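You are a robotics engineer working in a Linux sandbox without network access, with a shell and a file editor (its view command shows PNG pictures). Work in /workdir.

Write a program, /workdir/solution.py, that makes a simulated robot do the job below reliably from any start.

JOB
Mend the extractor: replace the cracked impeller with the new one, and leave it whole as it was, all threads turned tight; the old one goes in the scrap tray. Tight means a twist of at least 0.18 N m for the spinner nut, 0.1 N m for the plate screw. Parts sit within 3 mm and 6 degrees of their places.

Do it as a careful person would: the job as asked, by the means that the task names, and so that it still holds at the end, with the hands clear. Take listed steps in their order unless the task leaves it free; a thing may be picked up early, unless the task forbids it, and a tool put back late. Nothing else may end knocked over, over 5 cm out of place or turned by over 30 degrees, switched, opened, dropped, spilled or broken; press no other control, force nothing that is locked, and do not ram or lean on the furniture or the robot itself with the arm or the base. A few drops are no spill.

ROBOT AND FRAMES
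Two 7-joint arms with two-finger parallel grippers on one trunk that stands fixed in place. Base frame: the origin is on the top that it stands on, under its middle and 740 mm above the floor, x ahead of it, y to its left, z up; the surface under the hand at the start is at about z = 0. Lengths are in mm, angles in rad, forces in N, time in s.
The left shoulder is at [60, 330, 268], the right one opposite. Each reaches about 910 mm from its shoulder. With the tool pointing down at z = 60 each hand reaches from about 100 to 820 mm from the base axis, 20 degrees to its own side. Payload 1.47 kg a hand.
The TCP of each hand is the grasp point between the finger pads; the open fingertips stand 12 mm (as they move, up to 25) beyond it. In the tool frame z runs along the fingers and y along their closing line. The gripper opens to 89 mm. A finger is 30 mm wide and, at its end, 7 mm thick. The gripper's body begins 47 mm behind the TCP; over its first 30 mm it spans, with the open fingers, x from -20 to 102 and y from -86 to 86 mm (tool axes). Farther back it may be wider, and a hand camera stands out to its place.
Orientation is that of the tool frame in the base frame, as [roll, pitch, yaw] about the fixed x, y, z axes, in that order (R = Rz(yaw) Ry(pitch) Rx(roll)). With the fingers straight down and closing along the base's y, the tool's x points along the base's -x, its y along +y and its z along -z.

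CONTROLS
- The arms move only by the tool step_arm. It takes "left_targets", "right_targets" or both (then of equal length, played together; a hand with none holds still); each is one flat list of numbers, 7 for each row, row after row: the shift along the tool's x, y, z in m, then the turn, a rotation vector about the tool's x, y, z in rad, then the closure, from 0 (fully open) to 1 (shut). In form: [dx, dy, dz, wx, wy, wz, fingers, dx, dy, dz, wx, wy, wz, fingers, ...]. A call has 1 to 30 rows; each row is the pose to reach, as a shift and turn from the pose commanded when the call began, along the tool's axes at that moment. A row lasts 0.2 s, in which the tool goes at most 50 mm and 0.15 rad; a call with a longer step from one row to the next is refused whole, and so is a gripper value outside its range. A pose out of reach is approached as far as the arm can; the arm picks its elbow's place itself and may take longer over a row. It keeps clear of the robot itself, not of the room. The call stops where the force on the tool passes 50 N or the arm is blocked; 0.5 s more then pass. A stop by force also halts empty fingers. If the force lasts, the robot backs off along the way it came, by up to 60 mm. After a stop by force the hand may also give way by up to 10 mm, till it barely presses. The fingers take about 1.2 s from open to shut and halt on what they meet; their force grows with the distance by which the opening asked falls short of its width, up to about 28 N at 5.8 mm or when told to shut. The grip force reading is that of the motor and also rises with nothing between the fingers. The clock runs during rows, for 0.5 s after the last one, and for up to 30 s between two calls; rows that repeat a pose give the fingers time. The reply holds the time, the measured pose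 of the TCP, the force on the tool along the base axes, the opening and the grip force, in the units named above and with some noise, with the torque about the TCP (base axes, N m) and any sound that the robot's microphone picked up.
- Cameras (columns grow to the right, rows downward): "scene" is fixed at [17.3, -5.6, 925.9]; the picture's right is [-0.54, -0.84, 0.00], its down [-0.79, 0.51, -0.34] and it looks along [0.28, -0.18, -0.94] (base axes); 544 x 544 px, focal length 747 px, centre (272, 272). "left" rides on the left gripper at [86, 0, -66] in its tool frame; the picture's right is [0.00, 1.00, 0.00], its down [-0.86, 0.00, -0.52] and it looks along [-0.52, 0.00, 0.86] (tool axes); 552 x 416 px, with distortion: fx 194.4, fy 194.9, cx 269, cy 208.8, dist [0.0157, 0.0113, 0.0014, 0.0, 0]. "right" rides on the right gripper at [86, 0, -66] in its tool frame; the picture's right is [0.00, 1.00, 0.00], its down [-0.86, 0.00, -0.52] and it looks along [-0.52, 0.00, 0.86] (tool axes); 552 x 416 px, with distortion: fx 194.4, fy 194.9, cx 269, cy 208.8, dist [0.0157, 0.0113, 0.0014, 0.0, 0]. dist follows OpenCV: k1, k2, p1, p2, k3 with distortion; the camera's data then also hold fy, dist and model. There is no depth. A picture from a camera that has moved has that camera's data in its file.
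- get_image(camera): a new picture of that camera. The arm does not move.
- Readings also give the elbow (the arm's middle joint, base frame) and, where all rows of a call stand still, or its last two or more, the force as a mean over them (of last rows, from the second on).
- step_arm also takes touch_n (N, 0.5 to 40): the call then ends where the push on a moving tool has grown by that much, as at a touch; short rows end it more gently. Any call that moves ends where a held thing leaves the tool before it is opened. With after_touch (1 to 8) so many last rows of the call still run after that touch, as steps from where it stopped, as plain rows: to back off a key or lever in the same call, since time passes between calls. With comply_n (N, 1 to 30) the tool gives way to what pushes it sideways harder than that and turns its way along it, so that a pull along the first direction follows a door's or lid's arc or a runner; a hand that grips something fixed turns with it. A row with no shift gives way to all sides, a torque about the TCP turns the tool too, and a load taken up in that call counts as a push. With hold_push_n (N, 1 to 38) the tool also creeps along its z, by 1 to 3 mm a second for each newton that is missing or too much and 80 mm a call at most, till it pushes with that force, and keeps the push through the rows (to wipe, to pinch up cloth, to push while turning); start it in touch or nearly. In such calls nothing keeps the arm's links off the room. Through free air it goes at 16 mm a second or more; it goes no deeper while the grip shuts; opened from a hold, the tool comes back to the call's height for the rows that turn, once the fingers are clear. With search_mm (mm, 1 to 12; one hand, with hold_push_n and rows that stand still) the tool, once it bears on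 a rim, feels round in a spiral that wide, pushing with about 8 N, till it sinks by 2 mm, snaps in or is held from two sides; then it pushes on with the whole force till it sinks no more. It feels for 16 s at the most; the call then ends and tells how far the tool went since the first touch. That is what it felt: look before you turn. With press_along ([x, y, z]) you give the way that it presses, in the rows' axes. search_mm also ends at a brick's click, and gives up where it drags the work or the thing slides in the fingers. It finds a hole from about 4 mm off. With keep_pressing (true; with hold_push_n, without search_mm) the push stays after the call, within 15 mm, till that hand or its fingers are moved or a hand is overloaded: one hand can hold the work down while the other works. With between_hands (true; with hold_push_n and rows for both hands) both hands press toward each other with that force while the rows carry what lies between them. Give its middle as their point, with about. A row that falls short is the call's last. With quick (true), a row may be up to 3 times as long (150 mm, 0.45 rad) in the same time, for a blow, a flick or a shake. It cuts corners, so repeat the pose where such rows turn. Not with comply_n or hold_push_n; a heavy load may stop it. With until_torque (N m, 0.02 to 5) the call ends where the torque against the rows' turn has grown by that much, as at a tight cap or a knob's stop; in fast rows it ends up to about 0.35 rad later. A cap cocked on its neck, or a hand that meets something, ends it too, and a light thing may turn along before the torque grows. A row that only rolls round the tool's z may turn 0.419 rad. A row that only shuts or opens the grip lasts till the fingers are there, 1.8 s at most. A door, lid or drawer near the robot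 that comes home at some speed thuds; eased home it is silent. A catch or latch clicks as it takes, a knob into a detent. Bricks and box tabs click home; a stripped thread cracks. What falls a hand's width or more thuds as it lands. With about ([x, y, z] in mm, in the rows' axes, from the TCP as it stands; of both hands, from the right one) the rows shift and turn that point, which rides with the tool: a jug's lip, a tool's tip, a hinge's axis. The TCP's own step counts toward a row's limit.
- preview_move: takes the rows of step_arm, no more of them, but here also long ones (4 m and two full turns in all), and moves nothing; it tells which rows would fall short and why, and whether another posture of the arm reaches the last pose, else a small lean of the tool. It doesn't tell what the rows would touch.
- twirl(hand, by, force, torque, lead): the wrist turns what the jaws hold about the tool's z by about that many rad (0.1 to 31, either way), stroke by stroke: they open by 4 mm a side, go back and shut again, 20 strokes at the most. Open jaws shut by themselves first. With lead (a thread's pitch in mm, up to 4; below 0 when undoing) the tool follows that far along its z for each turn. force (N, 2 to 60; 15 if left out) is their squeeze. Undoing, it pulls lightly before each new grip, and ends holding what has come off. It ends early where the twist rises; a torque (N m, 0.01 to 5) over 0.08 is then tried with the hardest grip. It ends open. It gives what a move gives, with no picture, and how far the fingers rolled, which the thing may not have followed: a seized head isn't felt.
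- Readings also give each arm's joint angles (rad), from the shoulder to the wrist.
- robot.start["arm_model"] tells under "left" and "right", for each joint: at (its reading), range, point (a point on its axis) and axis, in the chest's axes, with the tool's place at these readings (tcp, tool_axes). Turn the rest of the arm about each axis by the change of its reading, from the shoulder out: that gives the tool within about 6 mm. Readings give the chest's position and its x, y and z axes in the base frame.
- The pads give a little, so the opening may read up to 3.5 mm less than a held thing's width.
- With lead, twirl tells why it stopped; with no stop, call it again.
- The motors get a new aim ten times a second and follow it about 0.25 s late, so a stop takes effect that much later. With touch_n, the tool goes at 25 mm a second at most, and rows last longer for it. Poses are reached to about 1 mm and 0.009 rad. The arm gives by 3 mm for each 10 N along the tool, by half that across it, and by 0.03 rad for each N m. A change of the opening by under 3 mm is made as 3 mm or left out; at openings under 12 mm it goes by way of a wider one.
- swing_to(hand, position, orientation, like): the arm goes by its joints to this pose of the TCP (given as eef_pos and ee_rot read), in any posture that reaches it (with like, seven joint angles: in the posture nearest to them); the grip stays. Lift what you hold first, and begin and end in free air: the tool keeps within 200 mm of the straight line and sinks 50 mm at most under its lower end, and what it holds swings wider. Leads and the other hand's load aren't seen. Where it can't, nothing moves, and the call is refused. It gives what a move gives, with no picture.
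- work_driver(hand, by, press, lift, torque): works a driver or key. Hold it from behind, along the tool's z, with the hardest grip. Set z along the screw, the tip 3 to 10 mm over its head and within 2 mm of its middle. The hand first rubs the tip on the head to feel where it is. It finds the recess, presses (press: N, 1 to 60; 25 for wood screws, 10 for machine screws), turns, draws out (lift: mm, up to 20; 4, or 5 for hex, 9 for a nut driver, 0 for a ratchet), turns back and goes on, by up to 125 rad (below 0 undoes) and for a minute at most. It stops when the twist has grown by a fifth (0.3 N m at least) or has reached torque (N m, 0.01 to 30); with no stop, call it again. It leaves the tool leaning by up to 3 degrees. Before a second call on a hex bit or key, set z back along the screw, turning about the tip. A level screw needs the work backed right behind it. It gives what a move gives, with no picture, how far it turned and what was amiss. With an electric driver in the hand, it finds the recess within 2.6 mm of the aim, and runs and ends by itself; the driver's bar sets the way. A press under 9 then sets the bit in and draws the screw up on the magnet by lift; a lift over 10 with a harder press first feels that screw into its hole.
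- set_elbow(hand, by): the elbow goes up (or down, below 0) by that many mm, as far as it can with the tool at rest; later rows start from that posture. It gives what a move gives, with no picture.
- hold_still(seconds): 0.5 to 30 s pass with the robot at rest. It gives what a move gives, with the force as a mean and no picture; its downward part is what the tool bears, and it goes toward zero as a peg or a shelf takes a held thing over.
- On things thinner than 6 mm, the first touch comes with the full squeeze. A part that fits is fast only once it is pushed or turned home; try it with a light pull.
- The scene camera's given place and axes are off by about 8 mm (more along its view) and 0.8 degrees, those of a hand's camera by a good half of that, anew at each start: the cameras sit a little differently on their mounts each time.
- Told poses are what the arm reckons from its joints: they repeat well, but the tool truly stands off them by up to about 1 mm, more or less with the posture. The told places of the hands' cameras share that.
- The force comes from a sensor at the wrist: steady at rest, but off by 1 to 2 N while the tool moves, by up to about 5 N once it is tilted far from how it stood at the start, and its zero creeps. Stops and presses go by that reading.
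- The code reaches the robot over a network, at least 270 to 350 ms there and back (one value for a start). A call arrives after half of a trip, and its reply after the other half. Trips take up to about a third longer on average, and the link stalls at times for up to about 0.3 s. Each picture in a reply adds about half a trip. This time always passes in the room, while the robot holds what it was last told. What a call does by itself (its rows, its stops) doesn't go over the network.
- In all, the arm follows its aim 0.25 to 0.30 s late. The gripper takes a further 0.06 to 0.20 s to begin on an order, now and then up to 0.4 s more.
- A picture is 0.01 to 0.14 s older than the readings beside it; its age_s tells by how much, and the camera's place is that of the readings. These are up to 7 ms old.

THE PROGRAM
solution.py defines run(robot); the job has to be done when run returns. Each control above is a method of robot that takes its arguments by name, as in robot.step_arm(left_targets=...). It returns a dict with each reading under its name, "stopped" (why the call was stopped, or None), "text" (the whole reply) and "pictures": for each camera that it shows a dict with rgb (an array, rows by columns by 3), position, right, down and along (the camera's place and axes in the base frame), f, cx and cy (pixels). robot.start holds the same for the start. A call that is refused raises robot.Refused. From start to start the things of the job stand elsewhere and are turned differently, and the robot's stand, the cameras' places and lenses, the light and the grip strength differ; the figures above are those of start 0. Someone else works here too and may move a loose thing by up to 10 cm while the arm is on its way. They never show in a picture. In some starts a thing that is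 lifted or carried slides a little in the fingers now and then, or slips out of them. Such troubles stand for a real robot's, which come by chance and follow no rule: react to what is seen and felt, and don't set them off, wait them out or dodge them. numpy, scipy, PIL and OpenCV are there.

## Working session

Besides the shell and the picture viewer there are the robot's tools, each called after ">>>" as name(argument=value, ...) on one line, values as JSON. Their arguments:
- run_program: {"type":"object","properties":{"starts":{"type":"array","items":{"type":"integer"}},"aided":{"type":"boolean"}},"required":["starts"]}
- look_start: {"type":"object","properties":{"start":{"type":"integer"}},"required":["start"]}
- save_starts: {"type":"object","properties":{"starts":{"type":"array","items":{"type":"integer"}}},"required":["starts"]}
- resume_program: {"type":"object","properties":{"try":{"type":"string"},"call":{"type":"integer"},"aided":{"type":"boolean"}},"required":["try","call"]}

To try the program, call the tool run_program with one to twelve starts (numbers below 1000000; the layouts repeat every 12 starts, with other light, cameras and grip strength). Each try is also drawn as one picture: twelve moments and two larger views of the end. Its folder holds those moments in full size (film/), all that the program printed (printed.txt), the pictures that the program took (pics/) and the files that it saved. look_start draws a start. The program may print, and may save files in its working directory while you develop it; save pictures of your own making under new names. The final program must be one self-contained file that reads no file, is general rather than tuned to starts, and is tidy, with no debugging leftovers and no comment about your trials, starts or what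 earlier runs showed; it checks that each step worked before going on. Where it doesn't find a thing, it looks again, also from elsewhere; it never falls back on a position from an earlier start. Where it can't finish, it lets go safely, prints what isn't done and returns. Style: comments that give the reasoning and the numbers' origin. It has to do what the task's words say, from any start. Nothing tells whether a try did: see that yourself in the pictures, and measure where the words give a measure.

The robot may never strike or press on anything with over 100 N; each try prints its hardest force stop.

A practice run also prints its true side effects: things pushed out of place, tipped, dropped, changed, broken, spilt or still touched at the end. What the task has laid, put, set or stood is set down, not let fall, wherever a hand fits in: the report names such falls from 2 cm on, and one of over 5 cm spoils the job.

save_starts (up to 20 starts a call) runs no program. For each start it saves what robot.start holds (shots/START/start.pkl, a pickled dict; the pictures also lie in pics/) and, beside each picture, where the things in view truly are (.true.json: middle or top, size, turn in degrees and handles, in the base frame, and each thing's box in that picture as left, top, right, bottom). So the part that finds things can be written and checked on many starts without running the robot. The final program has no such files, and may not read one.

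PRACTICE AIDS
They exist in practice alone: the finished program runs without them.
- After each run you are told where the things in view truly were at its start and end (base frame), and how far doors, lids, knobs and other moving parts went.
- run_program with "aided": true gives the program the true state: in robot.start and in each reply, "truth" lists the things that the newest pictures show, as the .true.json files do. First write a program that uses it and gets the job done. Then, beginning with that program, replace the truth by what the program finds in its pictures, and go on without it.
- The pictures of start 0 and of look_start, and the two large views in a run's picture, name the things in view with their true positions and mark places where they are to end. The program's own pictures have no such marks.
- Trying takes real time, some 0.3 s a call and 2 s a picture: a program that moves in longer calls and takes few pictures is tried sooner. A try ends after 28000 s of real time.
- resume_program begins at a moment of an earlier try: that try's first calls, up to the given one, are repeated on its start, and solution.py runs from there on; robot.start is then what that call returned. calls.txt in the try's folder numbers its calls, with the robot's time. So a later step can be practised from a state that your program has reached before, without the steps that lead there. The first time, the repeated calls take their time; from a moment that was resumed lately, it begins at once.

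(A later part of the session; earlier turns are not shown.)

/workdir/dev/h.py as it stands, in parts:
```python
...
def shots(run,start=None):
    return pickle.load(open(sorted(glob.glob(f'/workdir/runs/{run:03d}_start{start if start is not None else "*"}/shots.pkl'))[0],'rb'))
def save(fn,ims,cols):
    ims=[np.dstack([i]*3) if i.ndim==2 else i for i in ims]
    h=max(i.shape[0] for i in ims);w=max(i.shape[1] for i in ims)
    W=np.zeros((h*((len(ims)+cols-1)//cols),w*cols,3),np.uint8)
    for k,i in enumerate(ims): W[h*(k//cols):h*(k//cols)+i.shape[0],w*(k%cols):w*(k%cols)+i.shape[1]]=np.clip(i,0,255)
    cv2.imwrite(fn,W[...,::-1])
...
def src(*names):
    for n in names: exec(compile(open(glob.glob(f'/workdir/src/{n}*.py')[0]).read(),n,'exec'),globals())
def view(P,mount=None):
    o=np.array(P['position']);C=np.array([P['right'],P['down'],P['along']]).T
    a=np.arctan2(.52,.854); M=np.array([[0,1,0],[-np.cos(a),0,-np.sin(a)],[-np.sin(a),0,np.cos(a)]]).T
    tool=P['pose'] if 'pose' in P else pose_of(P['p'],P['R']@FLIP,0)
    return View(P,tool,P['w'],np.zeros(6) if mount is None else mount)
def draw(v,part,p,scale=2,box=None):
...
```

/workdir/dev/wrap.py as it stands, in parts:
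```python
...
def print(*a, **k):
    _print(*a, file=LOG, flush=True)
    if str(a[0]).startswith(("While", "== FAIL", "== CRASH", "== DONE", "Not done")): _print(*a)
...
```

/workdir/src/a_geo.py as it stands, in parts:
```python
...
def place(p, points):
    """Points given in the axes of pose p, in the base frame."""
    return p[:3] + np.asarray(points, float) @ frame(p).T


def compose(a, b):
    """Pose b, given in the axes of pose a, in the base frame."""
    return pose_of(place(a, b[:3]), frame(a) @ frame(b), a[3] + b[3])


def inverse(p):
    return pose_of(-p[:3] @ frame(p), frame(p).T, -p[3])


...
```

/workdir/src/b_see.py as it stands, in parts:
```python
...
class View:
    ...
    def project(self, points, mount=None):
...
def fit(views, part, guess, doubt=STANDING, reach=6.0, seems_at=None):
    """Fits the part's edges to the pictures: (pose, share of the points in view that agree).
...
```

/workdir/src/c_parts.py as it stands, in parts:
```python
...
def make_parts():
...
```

```bash
cd /workdir && sed -n '/== STEP 2/,$p' runs/034_start41/log.txt | cut -c1-190 | head -150
```

```text
== STEP 2 taking off the grille at call 46 cpu 11
  #48 t78 l travel n9  (214.6 -49.8 166.6 y-110.6 l0.2,-0.1) F[-0.6  0.1  0.2] Mz-0.01 w62.0  
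    search grille (214.3 -50.1 57.7 y68.8 l0.0,0.0) 0.73
    fit[14] grille x1 (214.3 -50.1 57.7 y249.5 l0.0,0.0) share 0.93 moved 0.0 err [0.31 0.87] dyaw -0.5 true z [58.0, 89.0] tilt 0
    fit[14] grille x1 (214.3 -50.1 57.7 y249.5 l0.0,0.0) share 0.93 moved 0.0 err [0.31 0.87] dyaw -0.5 true z [58.0, 89.0] tilt 0
  #50 t80 l align n3  (214.6 -49.9 166.7 y-110.6 l0.2,-0.1) F[-0.7  0.   0. ] Mz-0.01 w62.0  
  #51 t81 l align n2  (213.7 -50.6 166.6 y-110.6 l0.2,-0.1) F[-0.6 -0.1 -0.5] Mz-0.01 w62.0  
  #52 t82 l align n2  (214.5 -49.8 166.4 y-110.6 l-0.5,0.2) F[-0.8  0.  -0.3] Mz-0.01 w62.0  
  #53 t86 l fetch n14 t5 (214.5 -49.9 100.6 y-110.6 l-0.5,0.2) F[-0.7 -0.1 -0.2] Mz0.00 w62.0  
  #54 t88 l grip n1  (214.8 -50.0 100.9 y-110.6 l-0.5,0.2) F[-0.5 -0.1  0. ] Mz-0.05 w41.9  
  #56 t91 r travel n11  (341.8 -120.4 128.8 y69.5 l29.3,-11.1) F[-0.3  0.   0. ] Mz0.00 w0.0  
  #57 t95 r take_off_grille n15 t4 (311.0 -109.1 75.1 y69.5 l29.3,-11.1) F[-0.5 -0.4  1.3] Mz0.00 w0.0 row 15 (right hand): the force on the tool changed by as much as 
  #58 t97 r take_off_grille n4 h15 (311.1 -109.1 73.6 y69.5 l29.5,-11.1) F[-3.4 -1.7 15.3] Mz-0.02 w0.0  
  #59 t98 l take_off_grille n2  (214.8 -49.8 100.9 y-110.5 l-0.5,0.2) F[ 1.4 -4.1 -8.9] Mz-0.02 w41.9  
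  #60 t99 l take_off_grille n2  (215.3 -48.6 101.8 y-110.5 l-0.1,0.0) F[  4.6  -4.1 -14.4] Mz-0.08 w41.9  
  #61 t101 l take_off_grille n2  (214.5 -49.5 109.8 y-110.6 l-0.5,0.2) F[-0.7 -0.1 -1.3] Mz0.00 w41.9  heard: pop
  #62 t103 r take_off_grille n9  (341.7 -121.8 128.6 y69.4 l29.3,-11.1) F[-0.1 -0.1 -0.2] Mz-0.01 w0.0  
  #64 t107 r travel n11  (300.6 -330.1 389.5 y25.6 l0.1,-0.0) F[ 0.  -0.2  0.2] Mz-0.01 w0.0  
  #65 t109 l lift n10 t7 (214.5 -49.2 134.0 y-110.6 l-0.5,0.2) F[-0.6 -0.2 -1.2] Mz-0.01 w41.9  
  #66 t110 l lift n1  (214.4 -49.3 135.1 y-110.6 l-0.5,0.2) F[-0.6 -0.4 -1. ] Mz-0.01 w41.9  
  #68 t114 l travel n14  (299.5 220.1 121.5 y-24.7 l0.1,-0.0) F[-0.6  0.2 -1.4] Mz-0.01 w41.9  
    fit[15] grille x1 (300.4 220.5 77.3 y335.1 l0.4,0.4) share 0.82 moved 1.6 err [-0.46  1.57] dyaw -0.9 true z [77.0, 110.0] tilt 1
    fit[15] grille x1 (290.1 225.2 77.3 y335.2 l0.5,0.3) share 0.75 moved 4.8 err [-10.75   6.31] dyaw -0.8 true z [77.0, 110.0] tilt 1
    fit[15] grille x1 (300.4 220.5 77.3 y335.1 l0.4,0.4) share 0.82 moved 5.4 err [-0.46  1.57] dyaw -0.9 true z [77.0, 110.0] tilt 1
  #70 t116 l park n2  (298.4 219.2 94.0 y-24.2 l-0.4,-0.3) F[-0.3 -0.1 -1.4] Mz-0.01 w41.9  
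  #71 t120 l lower n14 t3 (299.2 219.0 43.5 y-24.2 l-0.4,-0.2) F[-0.4 -0.3 -0.7] Mz-0.02 w41.9 row 14 (left hand): the force on the tool changed by as much as  
  #72 t122 l grip n1  (299.2 219.0 43.5 y-24.2 l-0.4,-0.2) F[-0.1  0.1 -0.6] Mz-0.01 w62.4  
  #73 t124 l release n5  (298.4 219.2 109.1 y-24.2 l-0.4,-0.2) F[-0.3  0.1 -0.9] Mz0.00 w62.4  
== STEP 3 undoing the plate screws at call 73 cpu 12
  #75 t127 l travel n10  (299.5 329.3 390.5 y-25.8 l0.0,0.0) F[-0.5  0.  -0.1] Mz-0.02 w62.4  
  #77 t129 r travel n7  (214.4 -435.1 249.9 y7.0 l0.3,-0.2) F[ 0.  -0.5  0.5] Mz0.01 w55.1  
      screws [([193.0, -107.0, 51.0], [42.0, 60.0], 0)]
    search stand (173.1 -468.2 0.0 y96.3 l0.0,0.0) 0.49
    fit[16] stand x1 (192.7 -464.8 0.0 y-83.4 l0.0,0.0) share 0.48 moved 6.6 err [20.69  2.21] dyaw 0.6 true z [0.0, 85.0] tilt 0
    fit[16] stand x1 (172.3 -467.2 0.0 y-83.0 l0.0,0.0) share 0.75 moved 1.3 err [ 0.25 -0.17] dyaw 1.0 true z [0.0, 85.0] tilt 0
  #80 t132 r travel n4  (195.4 -431.1 250.3 y6.9 l8.5,1.1) F[ 0.1 -0.4  0.1] Mz-0.01 w55.1  
    search stand (175.3 -464.1 0.0 y96.3 l0.0,0.0) 0.51
    fit[17] stand x1 (171.7 -465.4 0.0 y-82.6 l0.0,0.0) share 0.81 moved 1.8 err [-0.28  1.58] dyaw 1.4 true z [0.0, 85.0] tilt 0
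    fit[17] stand x1 (171.7 -465.4 0.0 y-82.6 l0.0,0.0) share 0.81 moved 3.8 err [-0.29  1.58] dyaw 1.4 true z [0.0, 85.0] tilt 0
  #82 t134 r align n3  (194.3 -429.6 250.0 y7.4 l8.5,1.2) F[ 0.  -0.5  0. ] Mz-0.02 w55.1  
  #83 t135 r align n2  (195.1 -428.9 250.1 y7.4 l8.5,1.2) F[ 0.  -0.4 -0.1] Mz-0.01 w55.1  
  #84 t136 r align n2  (195.1 -428.9 250.1 y7.4 l8.5,1.2) F[ 0.1 -0.4  0.1] Mz-0.01 w55.1  
  #85 t140 r fetch n14 t5 (194.4 -429.0 183.8 y7.5 l8.8,0.8) F[-0.1 -0.3  0.1] Mz-0.01 w55.1  
  #86 t142 r grip n1  (194.3 -429.1 183.6 y7.5 l8.7,0.8) F[ 0.1 -0.3  0.3] Mz-0.01 w30.0  
  #87 t144 r lift n10 t7 (194.1 -429.1 207.8 y7.5 l8.7,0.8) F[ 0.1 -0.5 -0.8] Mz-0.02 w30.0  
  #88 t146 r lift n6  (194.2 -428.3 271.9 y7.5 l8.7,0.8) F[ 0.1 -0.3 -0.7] Mz-0.01 w30.0  
  #90 t151 r travel n15  (193.1 -106.8 248.5 y-75.7 l2.4,-8.1) F[ 0.  -0.4 -0.6] Mz0.00 w30.0  
      screws [([235.0, 8.0, 51.0], [42.0, 60.0], 0), ([193.0, -107.0, 51.0], [42.0, 60.0], 0)]
    search housing (211.8 -47.6 0.0 y72.2 l0.0,0.0) 0.54
    fit[18] housing x1 (211.9 -47.9 0.0 y252.7 l0.0,0.0) share 1.00 moved 3.2 err [-2.1   2.26] dyaw 2.7 true z [0.0, 62.0] tilt 0
    fit[18] housing x1 (211.9 -47.9 0.0 y252.7 l0.0,0.0) share 1.00 moved 0.3 err [-2.1   2.26] dyaw 2.7 true z [0.0, 62.0] tilt 0
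      screws [([235.0, 8.0, 51.0], [42.0, 60.0], 0), ([193.0, -107.0, 51.0], [42.0, 60.0], 0)]
    fit[19] driver x1 (192.7 -109.3 74.6 y-75.7 l0.0,1.2) share 1.00 moved 2.6 err [4.73 2.81] dyaw -0.7 true z [76.0, 283.0] tilt 85
    fit[19] driver x1 (193.3 -111.6 77.0 y-75.6 l-0.0,1.4) share 0.80 moved 10.1 err [5.24 1.01] dyaw -0.6 true z [76.0, 283.0] tilt 85
    fit[19] driver x1 (192.9 -110.4 73.8 y-75.7 l-0.2,2.0) share 1.00 moved 3.5 err [4.62 3.13] dyaw -0.7 true z [76.0, 283.0] tilt 85
  #93 t153 r turn_screw n1  (213.4 -113.5 245.3 y-76.1 l2.3,-9.1) F[ 0.  -0.5 -0.7] Mz0.00 w30.0  
  #94 t155 r lower n6 t3 (213.6 -113.6 227.8 y-76.1 l2.3,-9.1) F[-0.1 -0.4  0.6] Mz0.00 w30.0 row 6 (right hand): the force on the tool changed by as much as  
  #95 t157 r turn_screw n4 h7 (213.9 -113.2 227.8 y-76.1 l2.4,-9.0) F[-0.9 -1.2  6.7] Mz0.00 w30.0  
  #96 t158 r turn_screw n3  (213.8 -113.5 243.1 y-76.1 l2.3,-9.1) F[-0.2 -0.4 -0.6] Mz-0.01 w30.0  
  #97 t160 r align n4  (194.2 -107.9 233.9 y-75.6 l2.4,-9.1) F[ 0.2 -0.2 -0.5] Mz0.00 w30.0  
  #98 t161 r align n2  (193.9 -107.0 234.7 y-75.6 l2.4,-9.1) F[ 0.1 -0.1 -0.7] Mz0.00 w30.0  
  #99 t162 r align n2  (194.2 -107.7 235.0 y-76.1 l2.3,-9.2) F[ 0.  -0.5 -0.7] Mz-0.01 w30.0  
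  #100 t163 r turn_screw n1  (194.2 -107.6 231.1 y-76.1 l2.4,-9.2) F[ 0.  -0.3 -0.7] Mz0.00 w30.0  
  #101 t164 r turn_screw n2 h7 (195.1 -106.6 229.7 y-76.0 l2.2,-9.1) F[-0.5 -0.8  7.4] Mz-0.01 w30.0  
  #103 t173 r turn_screw n35 h7 (192.5 -106.6 229.0 y194.4 l-9.2,-2.1) F[-1.4 -2.2  6.6] Mz0.00 w29.7  
  #104 t175 r turn_screw n5  (192.8 -106.8 234.4 y194.3 l-9.4,-2.4) F[ 0.1 -0.4 -0.8] Mz0.00 w29.7  
  #106 t183 r turn_screw n34  (193.6 -107.2 235.2 y-75.8 l2.3,-9.3) F[ 0.2 -0.3 -0.7] Mz0.00 w29.7  
  #107 t184 r turn_screw n1  (194.0 -107.1 232.5 y-75.6 l2.3,-9.3) F[-0.1 -0.6 -0.6] Mz-0.01 w29.7  
  #108 t186 r turn_screw n2 h7 (193.9 -107.1 229.0 y-75.6 l2.5,-9.4) F[-1.1 -0.5  4.7] Mz0.01 w29.7  
  #110 t194 r turn_screw n35 h7 (192.7 -106.6 229.6 y194.2 l-9.0,-2.2) F[-1.4 -1.9  6.9] Mz0.01 w29.7  
  #111 t196 r turn_screw n5  (192.8 -107.1 235.8 y194.1 l-9.3,-2.4) F[-0.1 -0.2 -0.7] Mz0.00 w29.7  
  #113 t205 r turn_screw n34  (194.4 -107.2 235.4 y-75.7 l2.4,-9.1) F[-0.1 -0.5 -0.9] Mz-0.01 w29.7  
  #114 t206 r turn_screw n1  (194.3 -107.6 233.0 y-75.8 l2.4,-9.1) F[ 0.  -0.8 -0.8] Mz-0.01 w29.7  
  #115 t207 r turn_screw n2 h7 (194.2 -106.8 230.5 y-75.8 l2.6,-9.0) F[-0.7  0.   0.9] Mz-0.01 w29.7  
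  #117 t216 r turn_screw n35 h7 (192.2 -106.3 230.2 y193.9 l-9.1,-2.1) F[-1.  -2.2  6.9] Mz0.00 w29.7  
  #118 t218 r turn_screw n5  (192.5 -106.4 236.8 y193.9 l-9.4,-2.3) F[ 0.  -0.7 -0.8] Mz0.01 w29.7  
  #120 t226 r turn_screw n34  (194.0 -107.1 236.7 y-75.8 l2.5,-9.2) F[ 0.3 -0.7 -0.7] Mz-0.01 w29.7  
  #121 t227 r turn_screw n1  (194.0 -107.2 234.2 y-75.7 l2.5,-9.1) F[ 0.3 -0.4 -0.5] Mz0.00 w29.7  
  #122 t228 r turn_screw n2 h7 (194.3 -107.1 230.4 y-75.7 l2.6,-9.1) F[-0.2 -0.8  4.2] Mz0.00 w29.7  
  #124 t237 r turn_screw n35 h7 (192.2 -106.0 231.0 y194.0 l-9.2,-2.0) F[-1.1 -1.9  6.7] Mz0.00 w29.7  
  #125 t239 r turn_screw n5  (192.9 -106.9 237.3 y194.0 l-9.4,-2.3) F[ 0.1 -0.6 -0.6] Mz0.01 w29.7  
  #127 t247 r turn_screw n34  (193.7 -107.7 236.9 y-76.0 l2.5,-9.3) F[ 0.2 -0.4 -0.7] Mz0.01 w29.7  
  #128 t248 r turn_screw n1  (193.6 -107.6 234.2 y-75.9 l2.5,-9.3) F[ 0.4 -0.7 -0.8] Mz0.01 w29.7  
  #129 t250 r turn_screw n2 h7 (194.1 -107.1 231.0 y-75.9 l2.6,-9.1) F[-0.4 -1.3  4.4] Mz-0.01 w29.7  
  #131 t258 r turn_screw n35 h7 (192.1 -106.2 231.7 y194.0 l-9.1,-1.9) F[-1. -2.  6.] Mz0.00 w29.7  
  #132 t260 r turn_screw n5  (192.8 -106.4 237.1 y194.1 l-9.4,-2.3) F[ 0.4 -0.5 -0.8] Mz0.00 w29.7  
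  #134 t268 r turn_screw n34  (193.5 -107.7 237.2 y-75.5 l2.6,-9.2) F[ 0.5 -0.6 -0.9] Mz0.00 w29.7  
  #135 t270 r turn_screw n1  (193.7 -107.4 235.1 y-75.5 l2.5,-9.2) F[ 0.4 -0.7 -0.8] Mz0.01 w29.7  
  #136 t271 r turn_screw n2 h7 (193.9 -106.9 231.9 y-75.5 l2.6,-9.0) F[-0.6 -1.1  5.2] Mz-0.01 w29.7  
  #138 t279 r turn_screw n35 h7 (192.4 -106.4 232.4 y194.1 l-9.1,-2.2) F[-1.  -1.8  6. ] Mz0.00 w29.7  
  #139 t281 r turn_screw n5  (192.9 -106.8 237.8 y194.1 l-9.5,-2.4) F[ 0.1 -0.8 -0.8] Mz0.01 w29.7  
  #141 t290 r turn_screw n34  (194.1 -107.1 238.1 y-76.0 l2.3,-9.2) F[ 0.5 -0.8 -0.8] Mz0.00 w29.7  
  #142 t291 r turn_screw n1  (193.4 -107.4 236.0 y-75.9 l2.2,-9.2) F[ 0.3 -0.7 -0.8] Mz0.00 w29.7  
  #143 t292 r turn_screw n2 h7 (193.7 -107.3 232.5 y-75.8 l2.4,-9.3) F[-0.5 -0.9  4.9] Mz0.00 w29.7  
  #145 t301 r turn_screw n35 h7 (192.4 -106.0 233.3 y194.4 l-9.2,-2.1) F[-1.2 -2.4  6.4] Mz0.00 w29.7  
  #146 t303 r turn_screw n5  (192.8 -106.9 239.3 y194.3 l-9.2,-2.4) F[ 0.3 -0.6 -0.7] Mz0.02 w29.7  
  #148 t311 r turn_screw n34  (193.6 -107.8 238.8 y-75.8 l2.2,-9.2) F[ 0.6 -0.4 -0.7] Mz0.01 w29.7  
  #149 t312 r turn_screw n1  (193.9 -107.6 236.6 y-75.7 l2.3,-9.3) F[ 0.4 -0.6 -0.9] Mz0.00 w29.7  
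  #150 t313 r turn_screw n2 h7 (193.8 -106.9 233.4 y-75.7 l2.5,-9.3) F[-0.4 -1.1  4.4] Mz0.01 w29.7  
  #152 t322 r turn_screw n35 h7 (192.6 -106.0 233.7 y194.0 l-9.1,-1.9) F[-0.9 -2.3  6. ] Mz-0.01 w29.7  
  #153 t324 r turn_screw n5  (192.6 -107.2 239.3 y194.1 l-9.4,-2.3) F[ 0.4 -0.5 -0.7] Mz0.00 w29.7  
  #154 t326 r turn_screw n5  (192.6 -107.0 249.4 y194.1 l-9.4,-2.3) F[ 0.4 -0.3 -0.8] Mz-0.01 w29.7  
  #157 t335 r travel n36  (231.0 9.6 249.2 y-71.1 l3.3,-9.0) F[ 0.4 -0.4 -0.8] Mz0.01 w29.7  
      screws [([235.0, 8.0, 51.0], [42.0, 60.0], 0), ([193.0, -107.0, 57.0], [48.0, 66.0], 0)]
    search housing (219.4 -47.9 0.0 y72.2 l0.0,0.0) 0.59
    fit[20] housing x1 (219.6 -48.5 0.0 y252.7 l0.0,0.0) share 0.76 moved 7.7 err [5.61 0.65] dyaw 2.7 true z [0.0, 62.0] tilt 0
    fit[20] housing x1 (217.8 -48.4 0.0 y252.1 l0.0,0.0) share 0.80 moved 1.7 err [3.81 0.75] dyaw 2.1 true z [0.0, 62.0] tilt 0
      screws [([235.0, 8.0, 51.0], [42.0, 60.0], 0), ([193.0, -107.0, 57.0], [48.0, 66.0], 0)]
    fit[21] driver x1 (230.1 10.6 75.0 y-71.1 l0.1,0.3) share 1.00 moved 2.4 err [3.34 3.25] dyaw 18.9 true z [77.0, 283.0] tilt 86
    fit[21] driver x1 (230.9 8.9 78.5 y-71.1 l0.3,-0.0) share 0.84 moved 7.9 err [4.4  0.83] dyaw 18.9 true z [77.0, 283.0] tilt 86
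    fit[21] driver x1 (230.2 10.3 74.7 y-71.1 l0.0,0.6) share 1.00 moved 5.7 err [3.29 3.34] dyaw 18.9 true z [77.0, 283.0] tilt 86
  #160 t337 r turn_screw n1  (256.2 1.3 245.9 y-71.6 l3.5,-9.5) F[ 0.4 -0.3 -0.7] Mz0.00 w29.7  
  #161 t340 r lower n6 t3 (256.7 1.3 227.2 y-71.6 l3.5,-9.4) F[ 0.4 -0.8  0.4] Mz0.01 w29.7 row 6 (right hand): the force on the tool changed by as much as  
  #162 t341 r turn_screw n4 h7 (257.0 1.7 227.2 y-71.6 l3.5,-9.3) F[-0.3 -1.6  6.2] Mz0.01 w29.7  
  #163 t343 r turn_screw n3  (256.3 1.5 241.3 y-71.6 l3.1,-9.5) F[ 0.3 -0.4 -0.9] Mz-0.01 w29.7  
  #164 t344 r align n4  (237.4 7.3 232.4 y-71.6 l3.1,-9.5) F[ 0.5 -0.5 -0.7] Mz0.01 w29.7  
  #165 t346 r align n2  (237.0 8.1 234.5 y-71.6 l3.1,-9.5) F[ 0.7 -0.5 -0.9] Mz0.00 w29.7  
  #166 t347 r align n2  (236.9 8.3 234.2 y-71.6 l3.3,-8.8) F[ 0.7 -0.6 -0.8] Mz0.00 w29.7  
  #167 t348 r turn_screw n1  (237.0 8.0 230.8 y-71.6 l3.3,-9.5) F[ 0.4 -0.7 -0.5] Mz0.02 w29.7  
  #168 t349 r turn_screw n2 h7 (237.2 8.7 230.7 y-71.5 l3.3,-9.3) F[-0.8 -2.   7.3] Mz0.00 w29.7  
  #170 t358 r turn_screw n35 h7 (234.4 9.5 228.6 y198.7 l-9.2,-2.8) F[-0.9 -2.4  5.8] Mz-0.01 w29.7  
  #171 t360 r turn_screw n5  (234.3 9.5 233.7 y198.6 l-9.5,-3.1) F[ 0.5 -0.5 -0.4] Mz0.01 w29.7  
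  #173 t368 r turn_screw n34  (237.1 8.0 234.2 y-71.6 l3.1,-9.5) F[ 0.8 -0.4 -0.4] Mz0.01 w29.7  
  #174 t369 r turn_screw n1  (237.6 7.5 231.4 y-71.4 l3.2,-9.4) F[ 0.5 -0.3 -0.3] Mz0.01 w29.7  
  #175 t370 r turn_screw n2 h7 (237.9 7.9 231.4 y-71.5 l3.2,-9.4) F[-0.5 -1.2  5.8] Mz0.00 w29.7  
  #177 t379 r turn_screw n35 h7 (234.4 9.5 228.9 y198.6 l-9.1,-2.8) F[-0.7 -2.5  6.2] Mz0.00 w29.7  
  #178 t381 r turn_screw n5  (234.6 9.2 234.5 y198.5 l-9.2,-3.3) F[ 0.7 -0.5 -0.6] Mz0.00 w29.7  
  #180 t389 r turn_screw n34  (237.1 7.9 234.7 y-71.5 l3.0,-9.3) F[ 0.6 -0.5 -0.8] Mz0.00 w29.7  
  #181 t390 r turn_screw n1  (237.1 7.9 232.7 y-71.4 l3.0,-9.3) F[ 0.5 -0.4 -0.6] Mz0.01 w29.7  
  #182 t392 r turn_screw n2 h7 (237.8 8.6 231.6 y-71.4 l3.1,-9.0) F[-0.4 -1.8  8.1] Mz0.02 w29.7  
  #184 t400 r turn_screw n35 h7 (234.1 11.4 229.3 y198.5 l-9.1,-4.1) F[-1.9  1.5  6.5] Mz-0.01 w29.7  
  #185 t402 r turn_screw n5  (234.7 9.3 234.3 y198.3 l-9.6,-3.1) F[ 0.2 -0.5 -0.5] Mz0.00 w29.7  
  #187 t411 r turn_screw n34  (236.8 7.4 234.6 y-71.7 l3.2,-9.4) F[ 0.5 -0.9 -0.9] Mz-0.01 w29.7  
  #188 t412 r turn_screw n1  (236.9 7.6 232.4 y-71.6 l3.3,-9.3) F[ 0.4 -0.7 -0.7] Mz0.00 w29.7  
  #189 t413 r turn_screw n2 h7 (237.7 8.0 232.1 y-71.6 l3.4,-9.2) F[-0.9 -1.8  7.4] Mz-0.01 w29.7  
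  #191 t422 r turn_screw n35 h7 (234.7 11.3 227.0 y198.8 l-9.9,-3.9) F[0.6 0.7 6.2] Mz0.01 w29.7  
  #192 t424 r turn_screw n7  (234.8 9.0 234.5 y198.4 l-9.6,-3.2) F[ 0.6 -1.  -0.7] Mz0.01 w29.7  
While undoing the plate screws: a plate screw doesn't come out.
  #193 t425 l free_hands n1  (299.5 329.2 390.3 y-25.8 l0.0,0.0) F[-0.5  0.1 -0.3] Mz-0.01 w62.4  
  #194 t426 r free_hands n1  (234.8 9.3 233.4 y198.4 l-9.6,-3.2) F[ 0.4 -0.6 -0.5] Mz0.01 w29.7  
  #195 t429 r free_hands n13  (235.5 9.0 270.8 y198.4 l-9.7,-3.2) F[ 0.4 -0.5 -0.4] Mz0.00 w29.7  
  #197 t436 r travel n26  (196.5 -429.4 270.2 y7.6 l9.9,1.3) F[ 0.4 -0.7 -0.8] Mz-0.03 w29.7  
      screws [([193.0, -110.0, 57.0], [48.0, 66.0], 0)]
    search stand (174.8 -465.4 0.0 y96.3 l0.0,0.0) 0.42
    fit[22] stand x1 (172.3 -463.8 0.0 y-83.0 l0.0,0.0) share 0.90 moved 1.7 err [0.33 2.17] dyaw 1.0 true z [0.0, 85.0] tilt 0
    fit[22] stand x1 (172.4 -463.8 0.0 y-83.0 l0.0,0.0) share 0.90 moved 2.9 err [0.36 2.17] dyaw 1.0 true z [0.0, 85.0] tilt 0
      screws [([193.0, -110.0, 57.0], [48.0, 66.0], 0)]
    fit[23] driver x1 (196.2 -428.8 95.9 y7.7 l-0.8,-0.1) share 1.00 moved 3.7 err [-2.23  4.07] dyaw 20.7 true z [99.0, 305.0] tilt 87
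    fit[23] driver x1 (188.3 -430.3 100.0 y7.6 l0.1,-0.0) share 0.00 moved 0.0 err [-8.56  2.72] dyaw 20.6 true z [99.0, 305.0] tilt 87
    fit[23] driver x1 (197.1 -428.7 95.2 y7.7 l-1.5,-0.2) share 1.00 moved 4.1 err [-2.57  3.96] dyaw 20.7 true z [99.0, 305.0] tilt 87
```

```bash
cd /workdir && grep -l work_driver runs/*/calls.txt; grep -h "work_driver\|twirl" runs/*/calls.txt | cut -c1-200 | head -20; for f in $(grep -l work_driver runs/*/calls.txt); do grep -i -A3 "work_driver\|turned" $(dirname $f)/printed.txt | cut -c1-400 | head -20; done
```

```text
runs/010_start6/calls.txt
runs/012_start6/calls.txt
runs/013_start6/calls.txt
86 174.4 s work_driver
85 172.5 s work_driver
88 194.8 s work_driver
91 260.4 s work_driver
84 179.4 s work_driver
274 492.5 s twirl
276 526.5 s twirl
278 560.8 s twirl
280 595.2 s twirl
274 492.5 s twirl
276 526.5 s twirl
278 560.8 s twirl
280 595.2 s twirl
274 492.5 s twirl
276 526.5 s twirl
278 560.8 s twirl
280 595.2 s twirl
274 492.5 s twirl
276 526.5 s twirl
278 560.8 s twirl
wd #16 t=174.4 p [230.9 -89.  261.6] yaw -160.6 F [0.3, 0.0, 0.0] M [0.03, -0.01, -0.01] w 19.5 g 27.5 stops so far: 1, the hardest at 55 N|turned: -5.009|stopped: the bit has left its recess
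 t=174.4 right p [230.9 -89.  261.6] yaw -160.6 z [-0.05  0.03 -1.  ] F [0.3, 0.0, 0.0] M [0.03, -0.01, -0.01] w 19.5 g 27.5 q [1.693, -0.785, -0.597, 2.482, -0.367, 1.356, -2.157] stop the bit has left its recess
      T plate screw [128.0, -11.0, 51.0] -36.0 0 [42.0, 60.0]
      T plate screw [226.0, -84.0, 51.0] -9.0 0 [42.0, 60.0]
wd #15 t=172.5 p [219.1 -91.9 227.8] yaw -154.6 F [-0.1, -0.3, 0.5] M [-0.01, -0.04, 0.0] w 29.5 g 27.5 turned: -6.58|stopped: the bit has left its recess
 t=172.5 right p [219.1 -91.9 227.8] yaw -154.6 z [-0.01  0.   -1.  ] F [-0.1, -0.3, 0.5] M [-0.01, -0.04, 0.0] w 29.5 g 27.5 q [1.789, -0.841, -0.654, 2.583, -0.483, 1.316, -2.136] stop the bit has left its recess
69.69080257415771
      T plate screw [128.0, -11.0, 51.0] -36.0 0 [42.0, 60.0]
--
wd #18 t=194.8 p [225. -95. 228.] yaw -86.9 F [0.3, -0.4, -0.7] M [0.06, 0.03, 0.0] w 29.5 g 28.0 turned: -2.81|stopped: the bit has left its recess
 t=194.8 right p [225. -95. 228.] yaw -86.9 z [-0.01 -0.03 -1.  ] F [0.3, -0.4, -0.7] M [0.06, 0.03, 0.0] w 29.5 g 28.0 q [2.14, -1.079, -0.859, 2.524, -0.721, 1.546, -3.081] stop the bit has left its recess
39.032896518707275
      T plate screw [128.0, -11.0, 51.0] -36.0 0 [42.0, 60.0]
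--
wd #21 t=260.4 p [218.5 -92.7 227.8] yaw 49.7 F [0.1, -0.1, 0.3] M [0.01, -0.02, 0.01] w 29.2 g 27.9 turned: 0.0|stopped: the bit has found no recess
 t=260.4 right p [218.5 -92.7 227.8] yaw 49.7 z [ 0.01  0.03 -1.  ] F [0.1, -0.1, 0.3] M [0.01, -0.02, 0.01] w 29.2 g 27.9 q [0.859, -0.693, 0.103, 2.641, 0.079, 1.157, 0.04] stop the bit has found no recess
124.96776723861694
      T plate screw [128.0, -11.0, 51.0] -36.0 0 [42.0, 60.0]
wd #14 t=179.4 p [227.6 -91.6 244.6] yaw -92.6 F [0.3, -0.5, 0.2] M [-0.01, -0.05, 0.0] w 29.5 g 27.4 turned: -6.999|stopped: the bit has left its recess
 t=179.4 right p [227.6 -91.6 244.6] yaw -92.6 z [ 0.01 -0.   -1.  ] F [0.3, -0.5, 0.2] M [-0.01, -0.05, 0.0] w 29.5 g 27.4 q [2.187, -1.127, -0.834, 2.492, -0.747, 1.6, -2.944] stop the bit has left its recess
88.28323578834534
      T plate screw [127.0, -11.0, 51.0] -36.0 0 [42.0, 60.0]
```

```bash
cd /workdir && sed -n '/== STEP 3/,$p' runs/034_start39/log.txt | cut -c1-170 | grep -v "n3[45] \|align\| n1 \| n5 " | head -80; echo ....; tail -22 runs/034_start39/log.txt | cut -c1-170
```

```text
== STEP 3 undoing the plate screws at call 73 cpu 12
  #75 t136 l travel n13  (300.3 329.7 390.3 y-25.6 l-0.0,-0.0) F[-0.2  0.3  0.2] Mz-0.01 w62.0  
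  #77 t140 r travel n14  (50.3 -461.1 250.1 y-60.7 l8.3,-14.9) F[-0.2 -0.4  0.4] Mz0.01 w55.2  
      screws [([175.0, -77.0, 51.0], [42.0, 60.0], 0), ([160.0, -198.0, 51.0], [42.0, 60.0], 0)]
    search stand (48.2 -496.8 0.0 y116.9 l0.0,0.0) 0.66
    fit[16] stand x1 (41.5 -502.0 0.0 y-60.6 l0.0,0.0) share 0.38 moved 1.1 err [-9.48 -2.98] dyaw 0.4 true z [0.0, 85.0] tilt 0
    fit[16] stand x1 (49.0 -497.8 0.0 y-60.9 l0.0,0.0) share 0.85 moved 1.3 err [-1.97  1.17] dyaw 0.1 true z [0.0, 85.0] tilt 0
  #82 t149 r fetch n14 t5 (56.9 -456.0 184.0 y-60.8 l8.6,-15.2) F[-0.4 -0.2  0.2] Mz0.00 w55.2  
  #84 t154 r lift n10 t7 (56.7 -455.4 207.8 y-60.8 l8.7,-15.1) F[-0.2 -0.6 -0.8] Mz0.00 w31.6  
  #85 t156 r lift n6  (57.2 -455.7 272.7 y-60.8 l8.7,-15.1) F[-0.3 -0.8 -0.6] Mz-0.02 w31.6  
  #87 t162 r travel n22  (158.7 -201.3 250.3 y-82.1 l2.2,-17.1) F[-0.6 -0.1 -0.8] Mz0.00 w31.6  
      screws [([175.0, -77.0, 51.0], [42.0, 60.0], 0), ([160.0, -198.0, 51.0], [42.0, 60.0], 0)]
    search housing (165.9 -137.6 0.0 y82.5 l0.0,0.0) 0.44
    fit[17] housing x1 (165.6 -137.7 0.0 y262.9 l0.0,0.0) share 1.00 moved 2.5 err [-1.54  0.25] dyaw -0.1 true z [0.0, 62.0] tilt 0
    fit[17] housing x1 (165.6 -137.7 0.0 y262.9 l0.0,0.0) share 1.00 moved 0.3 err [-1.54  0.25] dyaw -0.1 true z [0.0, 62.0] tilt 0
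      screws [([175.0, -77.0, 51.0], [42.0, 60.0], 0), ([160.0, -198.0, 51.0], [42.0, 60.0], 0)]
    fit[18] driver x1 (158.9 -204.4 75.0 y-82.2 l-0.7,3.2) share 0.90 moved 4.7 err [-2.3   8.26] dyaw -11.2 true z [78.0, 284.0] tilt 87
    fit[18] driver x1 (159.9 -204.8 85.0 y-82.1 l-0.0,-1.2) share 0.84 moved 10.7 err [-0.09  0.04] dyaw -11.1 true z [78.0, 284.0] tilt 87
    fit[18] driver x1 (159.0 -205.7 74.6 y-82.2 l-0.8,4.0) share 0.90 moved 2.4 err [-2.35  8.44] dyaw -11.2 true z [78.0, 284.0] tilt 87
  #91 t167 r lower n6 t3 (179.5 -207.4 227.6 y-82.1 l2.6,-20.5) F[-0.4 -0.3  0.4] Mz0.01 w31.6 row 6 (right hand): the force on the tool changed by as much as  
  #92 t169 r turn_screw n4 h7 (179.8 -207.5 227.6 y-82.1 l2.7,-20.5) F[-1.2 -0.9  6.1] Mz0.01 w31.6  
  #93 t170 r turn_screw n3  (179.7 -207.8 242.6 y-82.1 l2.7,-20.5) F[-0.3 -0.3 -0.8] Mz0.01 w31.6  
  #96 t175 r turn_screw n2 h7 (159.8 -205.4 229.8 y-82.3 l3.0,-19.9) F[-1.5 -1.9  5.9] Mz0.03 w31.6  
  #103 t197 r turn_screw n2 h7 (160.0 -205.1 232.1 y-82.1 l3.0,-20.5) F[-1.2 -1.1  6. ] Mz0.01 w31.6  
  #110 t219 r turn_screw n2 h7 (160.1 -205.3 232.4 y-82.4 l2.7,-20.7) F[-1.2 -0.9  7.7] Mz0.01 w31.6  
  #117 t242 r turn_screw n2 h7 (159.9 -204.7 230.7 y-82.1 l2.7,-19.9) F[-1.1 -1.7  4.2] Mz-0.01 w31.6  
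  #124 t264 r turn_screw n2 h7 (160.1 -205.4 231.4 y-82.2 l2.8,-20.1) F[-1.2 -1.   5.2] Mz0.00 w31.6  
  #131 t286 r turn_screw n2 h7 (159.8 -205.7 231.8 y-82.2 l2.7,-20.2) F[-0.9 -1.8  5.2] Mz0.00 w31.6  
  #138 t308 r turn_screw n2 h7 (160.1 -205.5 232.7 y-82.1 l2.9,-20.1) F[-1.5 -1.2  6.3] Mz-0.02 w31.6  
  #145 t330 r turn_screw n2 h7 (159.7 -205.5 233.5 y-82.0 l2.9,-20.2) F[-1.8 -1.5  6. ] Mz-0.02 w31.6  
      screws [([174.0, -77.0, 51.0], [42.0, 60.0], 0)]
    search housing (165.6 -137.7 0.0 y82.5 l0.0,0.0) 0.65
    fit[19] housing x1 (165.0 -138.5 0.0 y263.0 l0.0,0.0) share 1.00 moved 1.0 err [-2.13 -0.59] dyaw -0.0 true z [0.0, 62.0] tilt 0
    fit[19] housing x1 (165.0 -138.5 0.0 y263.0 l0.0,0.0) share 1.00 moved 1.0 err [-2.13 -0.59] dyaw -0.0 true z [0.0, 62.0] tilt 0
      screws [([174.0, -77.0, 51.0], [42.0, 60.0], 0)]
    fit[20] driver x1 (172.8 -77.7 73.3 y-69.4 l-0.1,0.4) share 0.90 moved 3.9 err [-4.36  7.02] dyaw -41.4 true z [77.0, 281.0] tilt 90
    fit[20] driver x1 (170.9 -71.5 79.2 y-69.2 l0.1,-0.1) share 0.00 moved 0.0 err [-5.9 12.3] dyaw -41.2 true z [77.0, 281.0] tilt 90
    fit[20] driver x1 (173.1 -78.4 73.1 y-69.4 l-0.3,0.9) share 0.90 moved 4.4 err [-4.39  7.11] dyaw -41.4 true z [77.0, 281.0] tilt 90
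  #156 t357 r lower n6 t3 (196.3 -86.4 227.4 y-69.1 l7.7,-19.5) F[-0.6 -0.8  0.2] Mz-0.02 w31.6 row 6 (right hand): the force on the tool changed by as much as  
  #157 t358 r turn_screw n4 h7 (196.8 -86.5 227.4 y-69.2 l7.8,-19.6) F[-0.8 -1.   5.9] Mz0.02 w31.6  
  #158 t360 r turn_screw n3  (196.5 -86.8 241.9 y-69.2 l7.6,-19.6) F[-0.5 -0.7 -1.1] Mz0.00 w31.6  
  #163 t367 r turn_screw n2 h7 (176.8 -84.3 229.4 y-69.1 l7.4,-19.1) F[-0.4 -3.   7.2] Mz0.01 w31.6  
  #170 t388 r turn_screw n2 h7 (176.9 -84.5 229.0 y-68.8 l7.5,-19.3) F[-0.9 -1.8  5.6] Mz0.02 w31.6  
  #173 t399 r turn_screw n4  (165.7 -82.3 233.6 y201.1 l-19.5,-7.5) F[-0.5  0.1 -0.8] Mz0.00 w31.6  
  #177 t410 r turn_screw n2 h7 (176.5 -83.8 229.1 y-68.8 l7.7,-19.5) F[-1.2 -1.6  5.4] Mz-0.02 w31.6  
  #180 t421 r turn_screw n8  (165.5 -81.9 234.6 y201.1 l-19.9,-7.6) F[-0.2 -0.2 -1. ] Mz0.02 w31.6  
While undoing the plate screws: a plate screw doesn't come out.
  #183 t427 r free_hands n13  (165.4 -82.4 271.4 y201.1 l-19.9,-7.6) F[-0.6 -0.2 -1.1] Mz0.01 w31.6  
  #186 t437 r travel n39  (61.9 -461.8 270.7 y-60.5 l10.6,-18.3) F[-0.5 -0.4 -1. ] Mz0.01 w31.6  
      screws [([174.0, -77.0, 53.0], [44.0, 62.0], 0), ([159.0, -198.0, 57.0], [48.0, 66.0], 0)]
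    search stand (46.0 -494.8 0.0 y120.3 l0.0,0.0) 0.60
    fit[21] stand x1 (49.3 -498.4 0.0 y-61.2 l0.0,0.0) share 0.97 moved 0.6 err [-1.66  0.62] dyaw -0.2 true z [0.0, 85.0] tilt 0
    fit[21] stand x1 (49.3 -498.4 0.0 y-61.2 l0.0,0.0) share 0.97 moved 4.9 err [-1.66  0.63] dyaw -0.2 true z [0.0, 85.0] tilt 0
      screws [([174.0, -77.0, 53.0], [44.0, 62.0], 0), ([159.0, -198.0, 57.0], [48.0, 66.0], 0)]
    fit[22] driver x1 (60.3 -462.0 99.5 y-60.7 l-1.0,2.1) share 0.90 moved 7.5 err [-5.4   6.85] dyaw 6.3 true z [103.0, 308.0] tilt 88
    fit[22] driver x1 (60.2 -461.8 99.5 y-60.7 l-0.9,2.0) share 0.90 moved 13.0 err [-5.39  6.85] dyaw 6.3 true z [103.0, 308.0] tilt 88
    fit[22] driver x1 (60.2 -461.7 99.5 y-60.7 l-0.9,2.0) share 0.90 moved 2.9 err [-5.4   6.87] dyaw 6.3 true z [103.0, 308.0] tilt 88
  #192 t444 r lower n21 t3 (62.1 -463.8 252.4 y-60.3 l11.6,-21.1) F[-0.7 -0.7  0.4] Mz-0.01 w31.6 row 4 (right hand): the force on the tool changed by as much as  
  #193 t448 r wiggle n18 h3 (62.5 -463.4 248.2 y-60.5 l11.6,-20.7) F[-0.6 -0.9 -0.7] Mz-0.01 w31.6  
  #194 t451 r lower n18 t3 (62.4 -463.5 232.1 y-60.4 l11.6,-20.8) F[-0.9  0.4  0.4] Mz-0.01 w31.6 row 6 (right hand): the force on the tool changed by as much as  
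  #195 t455 r wiggle n18 h3 (62.0 -463.8 231.1 y-60.3 l11.4,-20.7) F[-0.8  0.6  2.6] Mz0.01 w31.6  
  #196 t456 r lower n14 t3 (62.1 -463.7 231.1 y-60.4 l11.5,-20.7) F[-0.6 -0.1  0.9] Mz0.00 w31.6 row 2 (right hand): the force on the tool changed by as much as  
  #197 t461 r wiggle n18 h3 (62.1 -463.6 230.4 y-60.4 l11.3,-20.6) F[-0.7  0.   0.2] Mz-0.01 w31.6  
  #198 t462 r lower n13 t3 (62.1 -463.6 230.5 y-60.4 l11.5,-20.6) F[-0.5  0.   0.9] Mz0.00 w31.6 row 2 (right hand): the force on the tool changed by as much as  
  #199 t467 r wiggle n18 h3 (62.6 -463.5 230.4 y-60.5 l11.5,-20.8) F[-0.4 -0.7 -0.4] Mz-0.02 w31.6  
  #200 t468 r lower n13 t3 (62.6 -463.5 230.5 y-60.4 l11.6,-20.9) F[-0.9 -0.4  0.8] Mz-0.03 w31.6 row 2 (right hand): the force on the tool changed by as much as  
While freeing the hands: the driver doesn't go into its place.
== FAILED undoing the plate screws
....
      screws [([174.0, -77.0, 53.0], [44.0, 62.0], 0), ([159.0, -198.0, 57.0], [48.0, 66.0], 0)]
    search stand (46.0 -494.8 0.0 y120.3 l0.0,0.0) 0.60
    fit[21] stand x1 (49.3 -498.4 0.0 y-61.2 l0.0,0.0) share 0.97 moved 0.6 err [-1.66  0.62] dyaw -0.2 true z [0.0, 85.0] tilt 0
    fit[21] stand x1 (49.3 -498.4 0.0 y-61.2 l0.0,0.0) share 0.97 moved 4.9 err [-1.66  0.63] dyaw -0.2 true z [0.0, 85.0] tilt 0
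      screws [([174.0, -77.0, 53.0], [44.0, 62.0], 0), ([159.0, -198.0, 57.0], [48.0, 66.0], 0)]
    fit[22] driver x1 (60.3 -462.0 99.5 y-60.7 l-1.0,2.1) share 0.90 moved 7.5 err [-5.4   6.85] dyaw 6.3 true z [103.0, 308.0] tilt 88
    fit[22] driver x1 (60.2 -461.8 99.5 y-60.7 l-0.9,2.0) share 0.90 moved 13.0 err [-5.39  6.85] dyaw 6.3 true z [103.0, 308.0] tilt 88
    fit[22] driver x1 (60.2 -461.7 99.5 y-60.7 l-0.9,2.0) share 0.90 moved 2.9 err [-5.4   6.87] dyaw 6.3 true z [103.0, 308.0] tilt 88
  #189 t440 r align n3  (62.0 -462.1 260.8 y-60.9 l11.4,-20.4) F[-0.8 -0.5 -0.9] Mz-0.02 w31.6  
  #190 t441 r align n2  (62.0 -462.1 260.8 y-60.9 l11.4,-20.4) F[-0.6 -0.6 -1. ] Mz0.00 w31.6  
  #191 t442 r align n2  (62.4 -463.8 261.1 y-60.3 l11.6,-21.0) F[-0.8 -0.5 -1.1] Mz-0.02 w31.6  
  #192 t444 r lower n21 t3 (62.1 -463.8 252.4 y-60.3 l11.6,-21.1) F[-0.7 -0.7  0.4] Mz-0.01 w31.6 row 4 (right hand): the force on the tool changed by as much as  
  #193 t448 r wiggle n18 h3 (62.5 -463.4 248.2 y-60.5 l11.6,-20.7) F[-0.6 -0.9 -0.7] Mz-0.01 w31.6  
  #194 t451 r lower n18 t3 (62.4 -463.5 232.1 y-60.4 l11.6,-20.8) F[-0.9  0.4  0.4] Mz-0.01 w31.6 row 6 (right hand): the force on the tool changed by as much as  
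  #195 t455 r wiggle n18 h3 (62.0 -463.8 231.1 y-60.3 l11.4,-20.7) F[-0.8  0.6  2.6] Mz0.01 w31.6  
  #196 t456 r lower n14 t3 (62.1 -463.7 231.1 y-60.4 l11.5,-20.7) F[-0.6 -0.1  0.9] Mz0.00 w31.6 row 2 (right hand): the force on the tool changed by as much as  
  #197 t461 r wiggle n18 h3 (62.1 -463.6 230.4 y-60.4 l11.3,-20.6) F[-0.7  0.   0.2] Mz-0.01 w31.6  
  #198 t462 r lower n13 t3 (62.1 -463.6 230.5 y-60.4 l11.5,-20.6) F[-0.5  0.   0.9] Mz0.00 w31.6 row 2 (right hand): the force on the tool changed by as much as  
  #199 t467 r wiggle n18 h3 (62.6 -463.5 230.4 y-60.5 l11.5,-20.8) F[-0.4 -0.7 -0.4] Mz-0.02 w31.6  
  #200 t468 r lower n13 t3 (62.6 -463.5 230.5 y-60.4 l11.6,-20.9) F[-0.9 -0.4  0.8] Mz-0.03 w31.6 row 2 (right hand): the force on the tool changed by as much as  
While freeing the hands: the driver doesn't go into its place.
== FAILED undoing the plate screws
```

```bash
cd /workdir && cat > dev/e29.py <<'P'
import sys; sys.path.insert(0,'/workdir/dev')
import h; from h import *
src('a','b','c','d'); globals().update(vars(h))
drv=make_parts()[-1]
ims=[]
for st in (39,41,44):
    S=shots(34,st)
    L=[(i,P) for i,P in enumerate(S) if P['load']=='driver' and 'check_load' in P['who']]
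    for i,P in L[:4]:
        v=view(P,P['mount']); p=compose(v.tool,P['held'])
        p,s=fit([v],drv,p,drv.play,10)
        sc=4
        im=draw(v,drv,p,sc)
        for z in (0,30,60,90):
            q=(v.project(place(p,(0,0,z)))+.5)*sc-.5; cv2.drawMarker(im,(int(q[0])+25,int(q[1])),(0,255,0),cv2.MARKER_CROSS,10,1)
        c=(v.project(place(p,(0,0,110)))+.5)*sc
        ims.append(cv2.getRectSubPix(im,(300,620),(float(c[0]),float(c[1])+30)))
        print(st,i,compose(inverse(v.tool),p),s)
save('v1.png',ims,6)
P
python3 dev/e29.py
```

```text
39 18 [  54.95   -0.85 -166.46   -0.     -0.36   -0.  ] 0.9047619047619048
39 20 [  55.83   -1.27 -166.35   -0.     -0.37   -0.  ] 0.9047619047619048
39 22 [  61.36   -0.87 -159.86   -0.     -0.41    0.  ] 0.9047619047619048
41 19 [  27.75   -0.06 -171.68   -0.     -0.17   -0.  ] 1.0
41 21 [  27.9     0.13 -171.96    0.     -0.17    0.  ] 1.0
41 23 [  29.91    0.57 -171.68    0.     -0.19    0.  ] 1.0
41 26 [  26.15    0.03 -173.21   -0.     -0.15    0.  ] 1.0
44 21 [  -0.18   -0.38 -172.7    -0.     -0.01   -0.  ] 0.9047619047619048
44 23 [  -0.9    -0.58 -172.9    -0.05   -0.01   -0.  ] 0.9047619047619048
44 25 [  -0.09   -1.05 -176.91   -0.05   -0.05    0.  ] 0.9
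44 27 [   0.33   -1.29 -176.9    -0.05   -0.05    0.  ] 0.9
```

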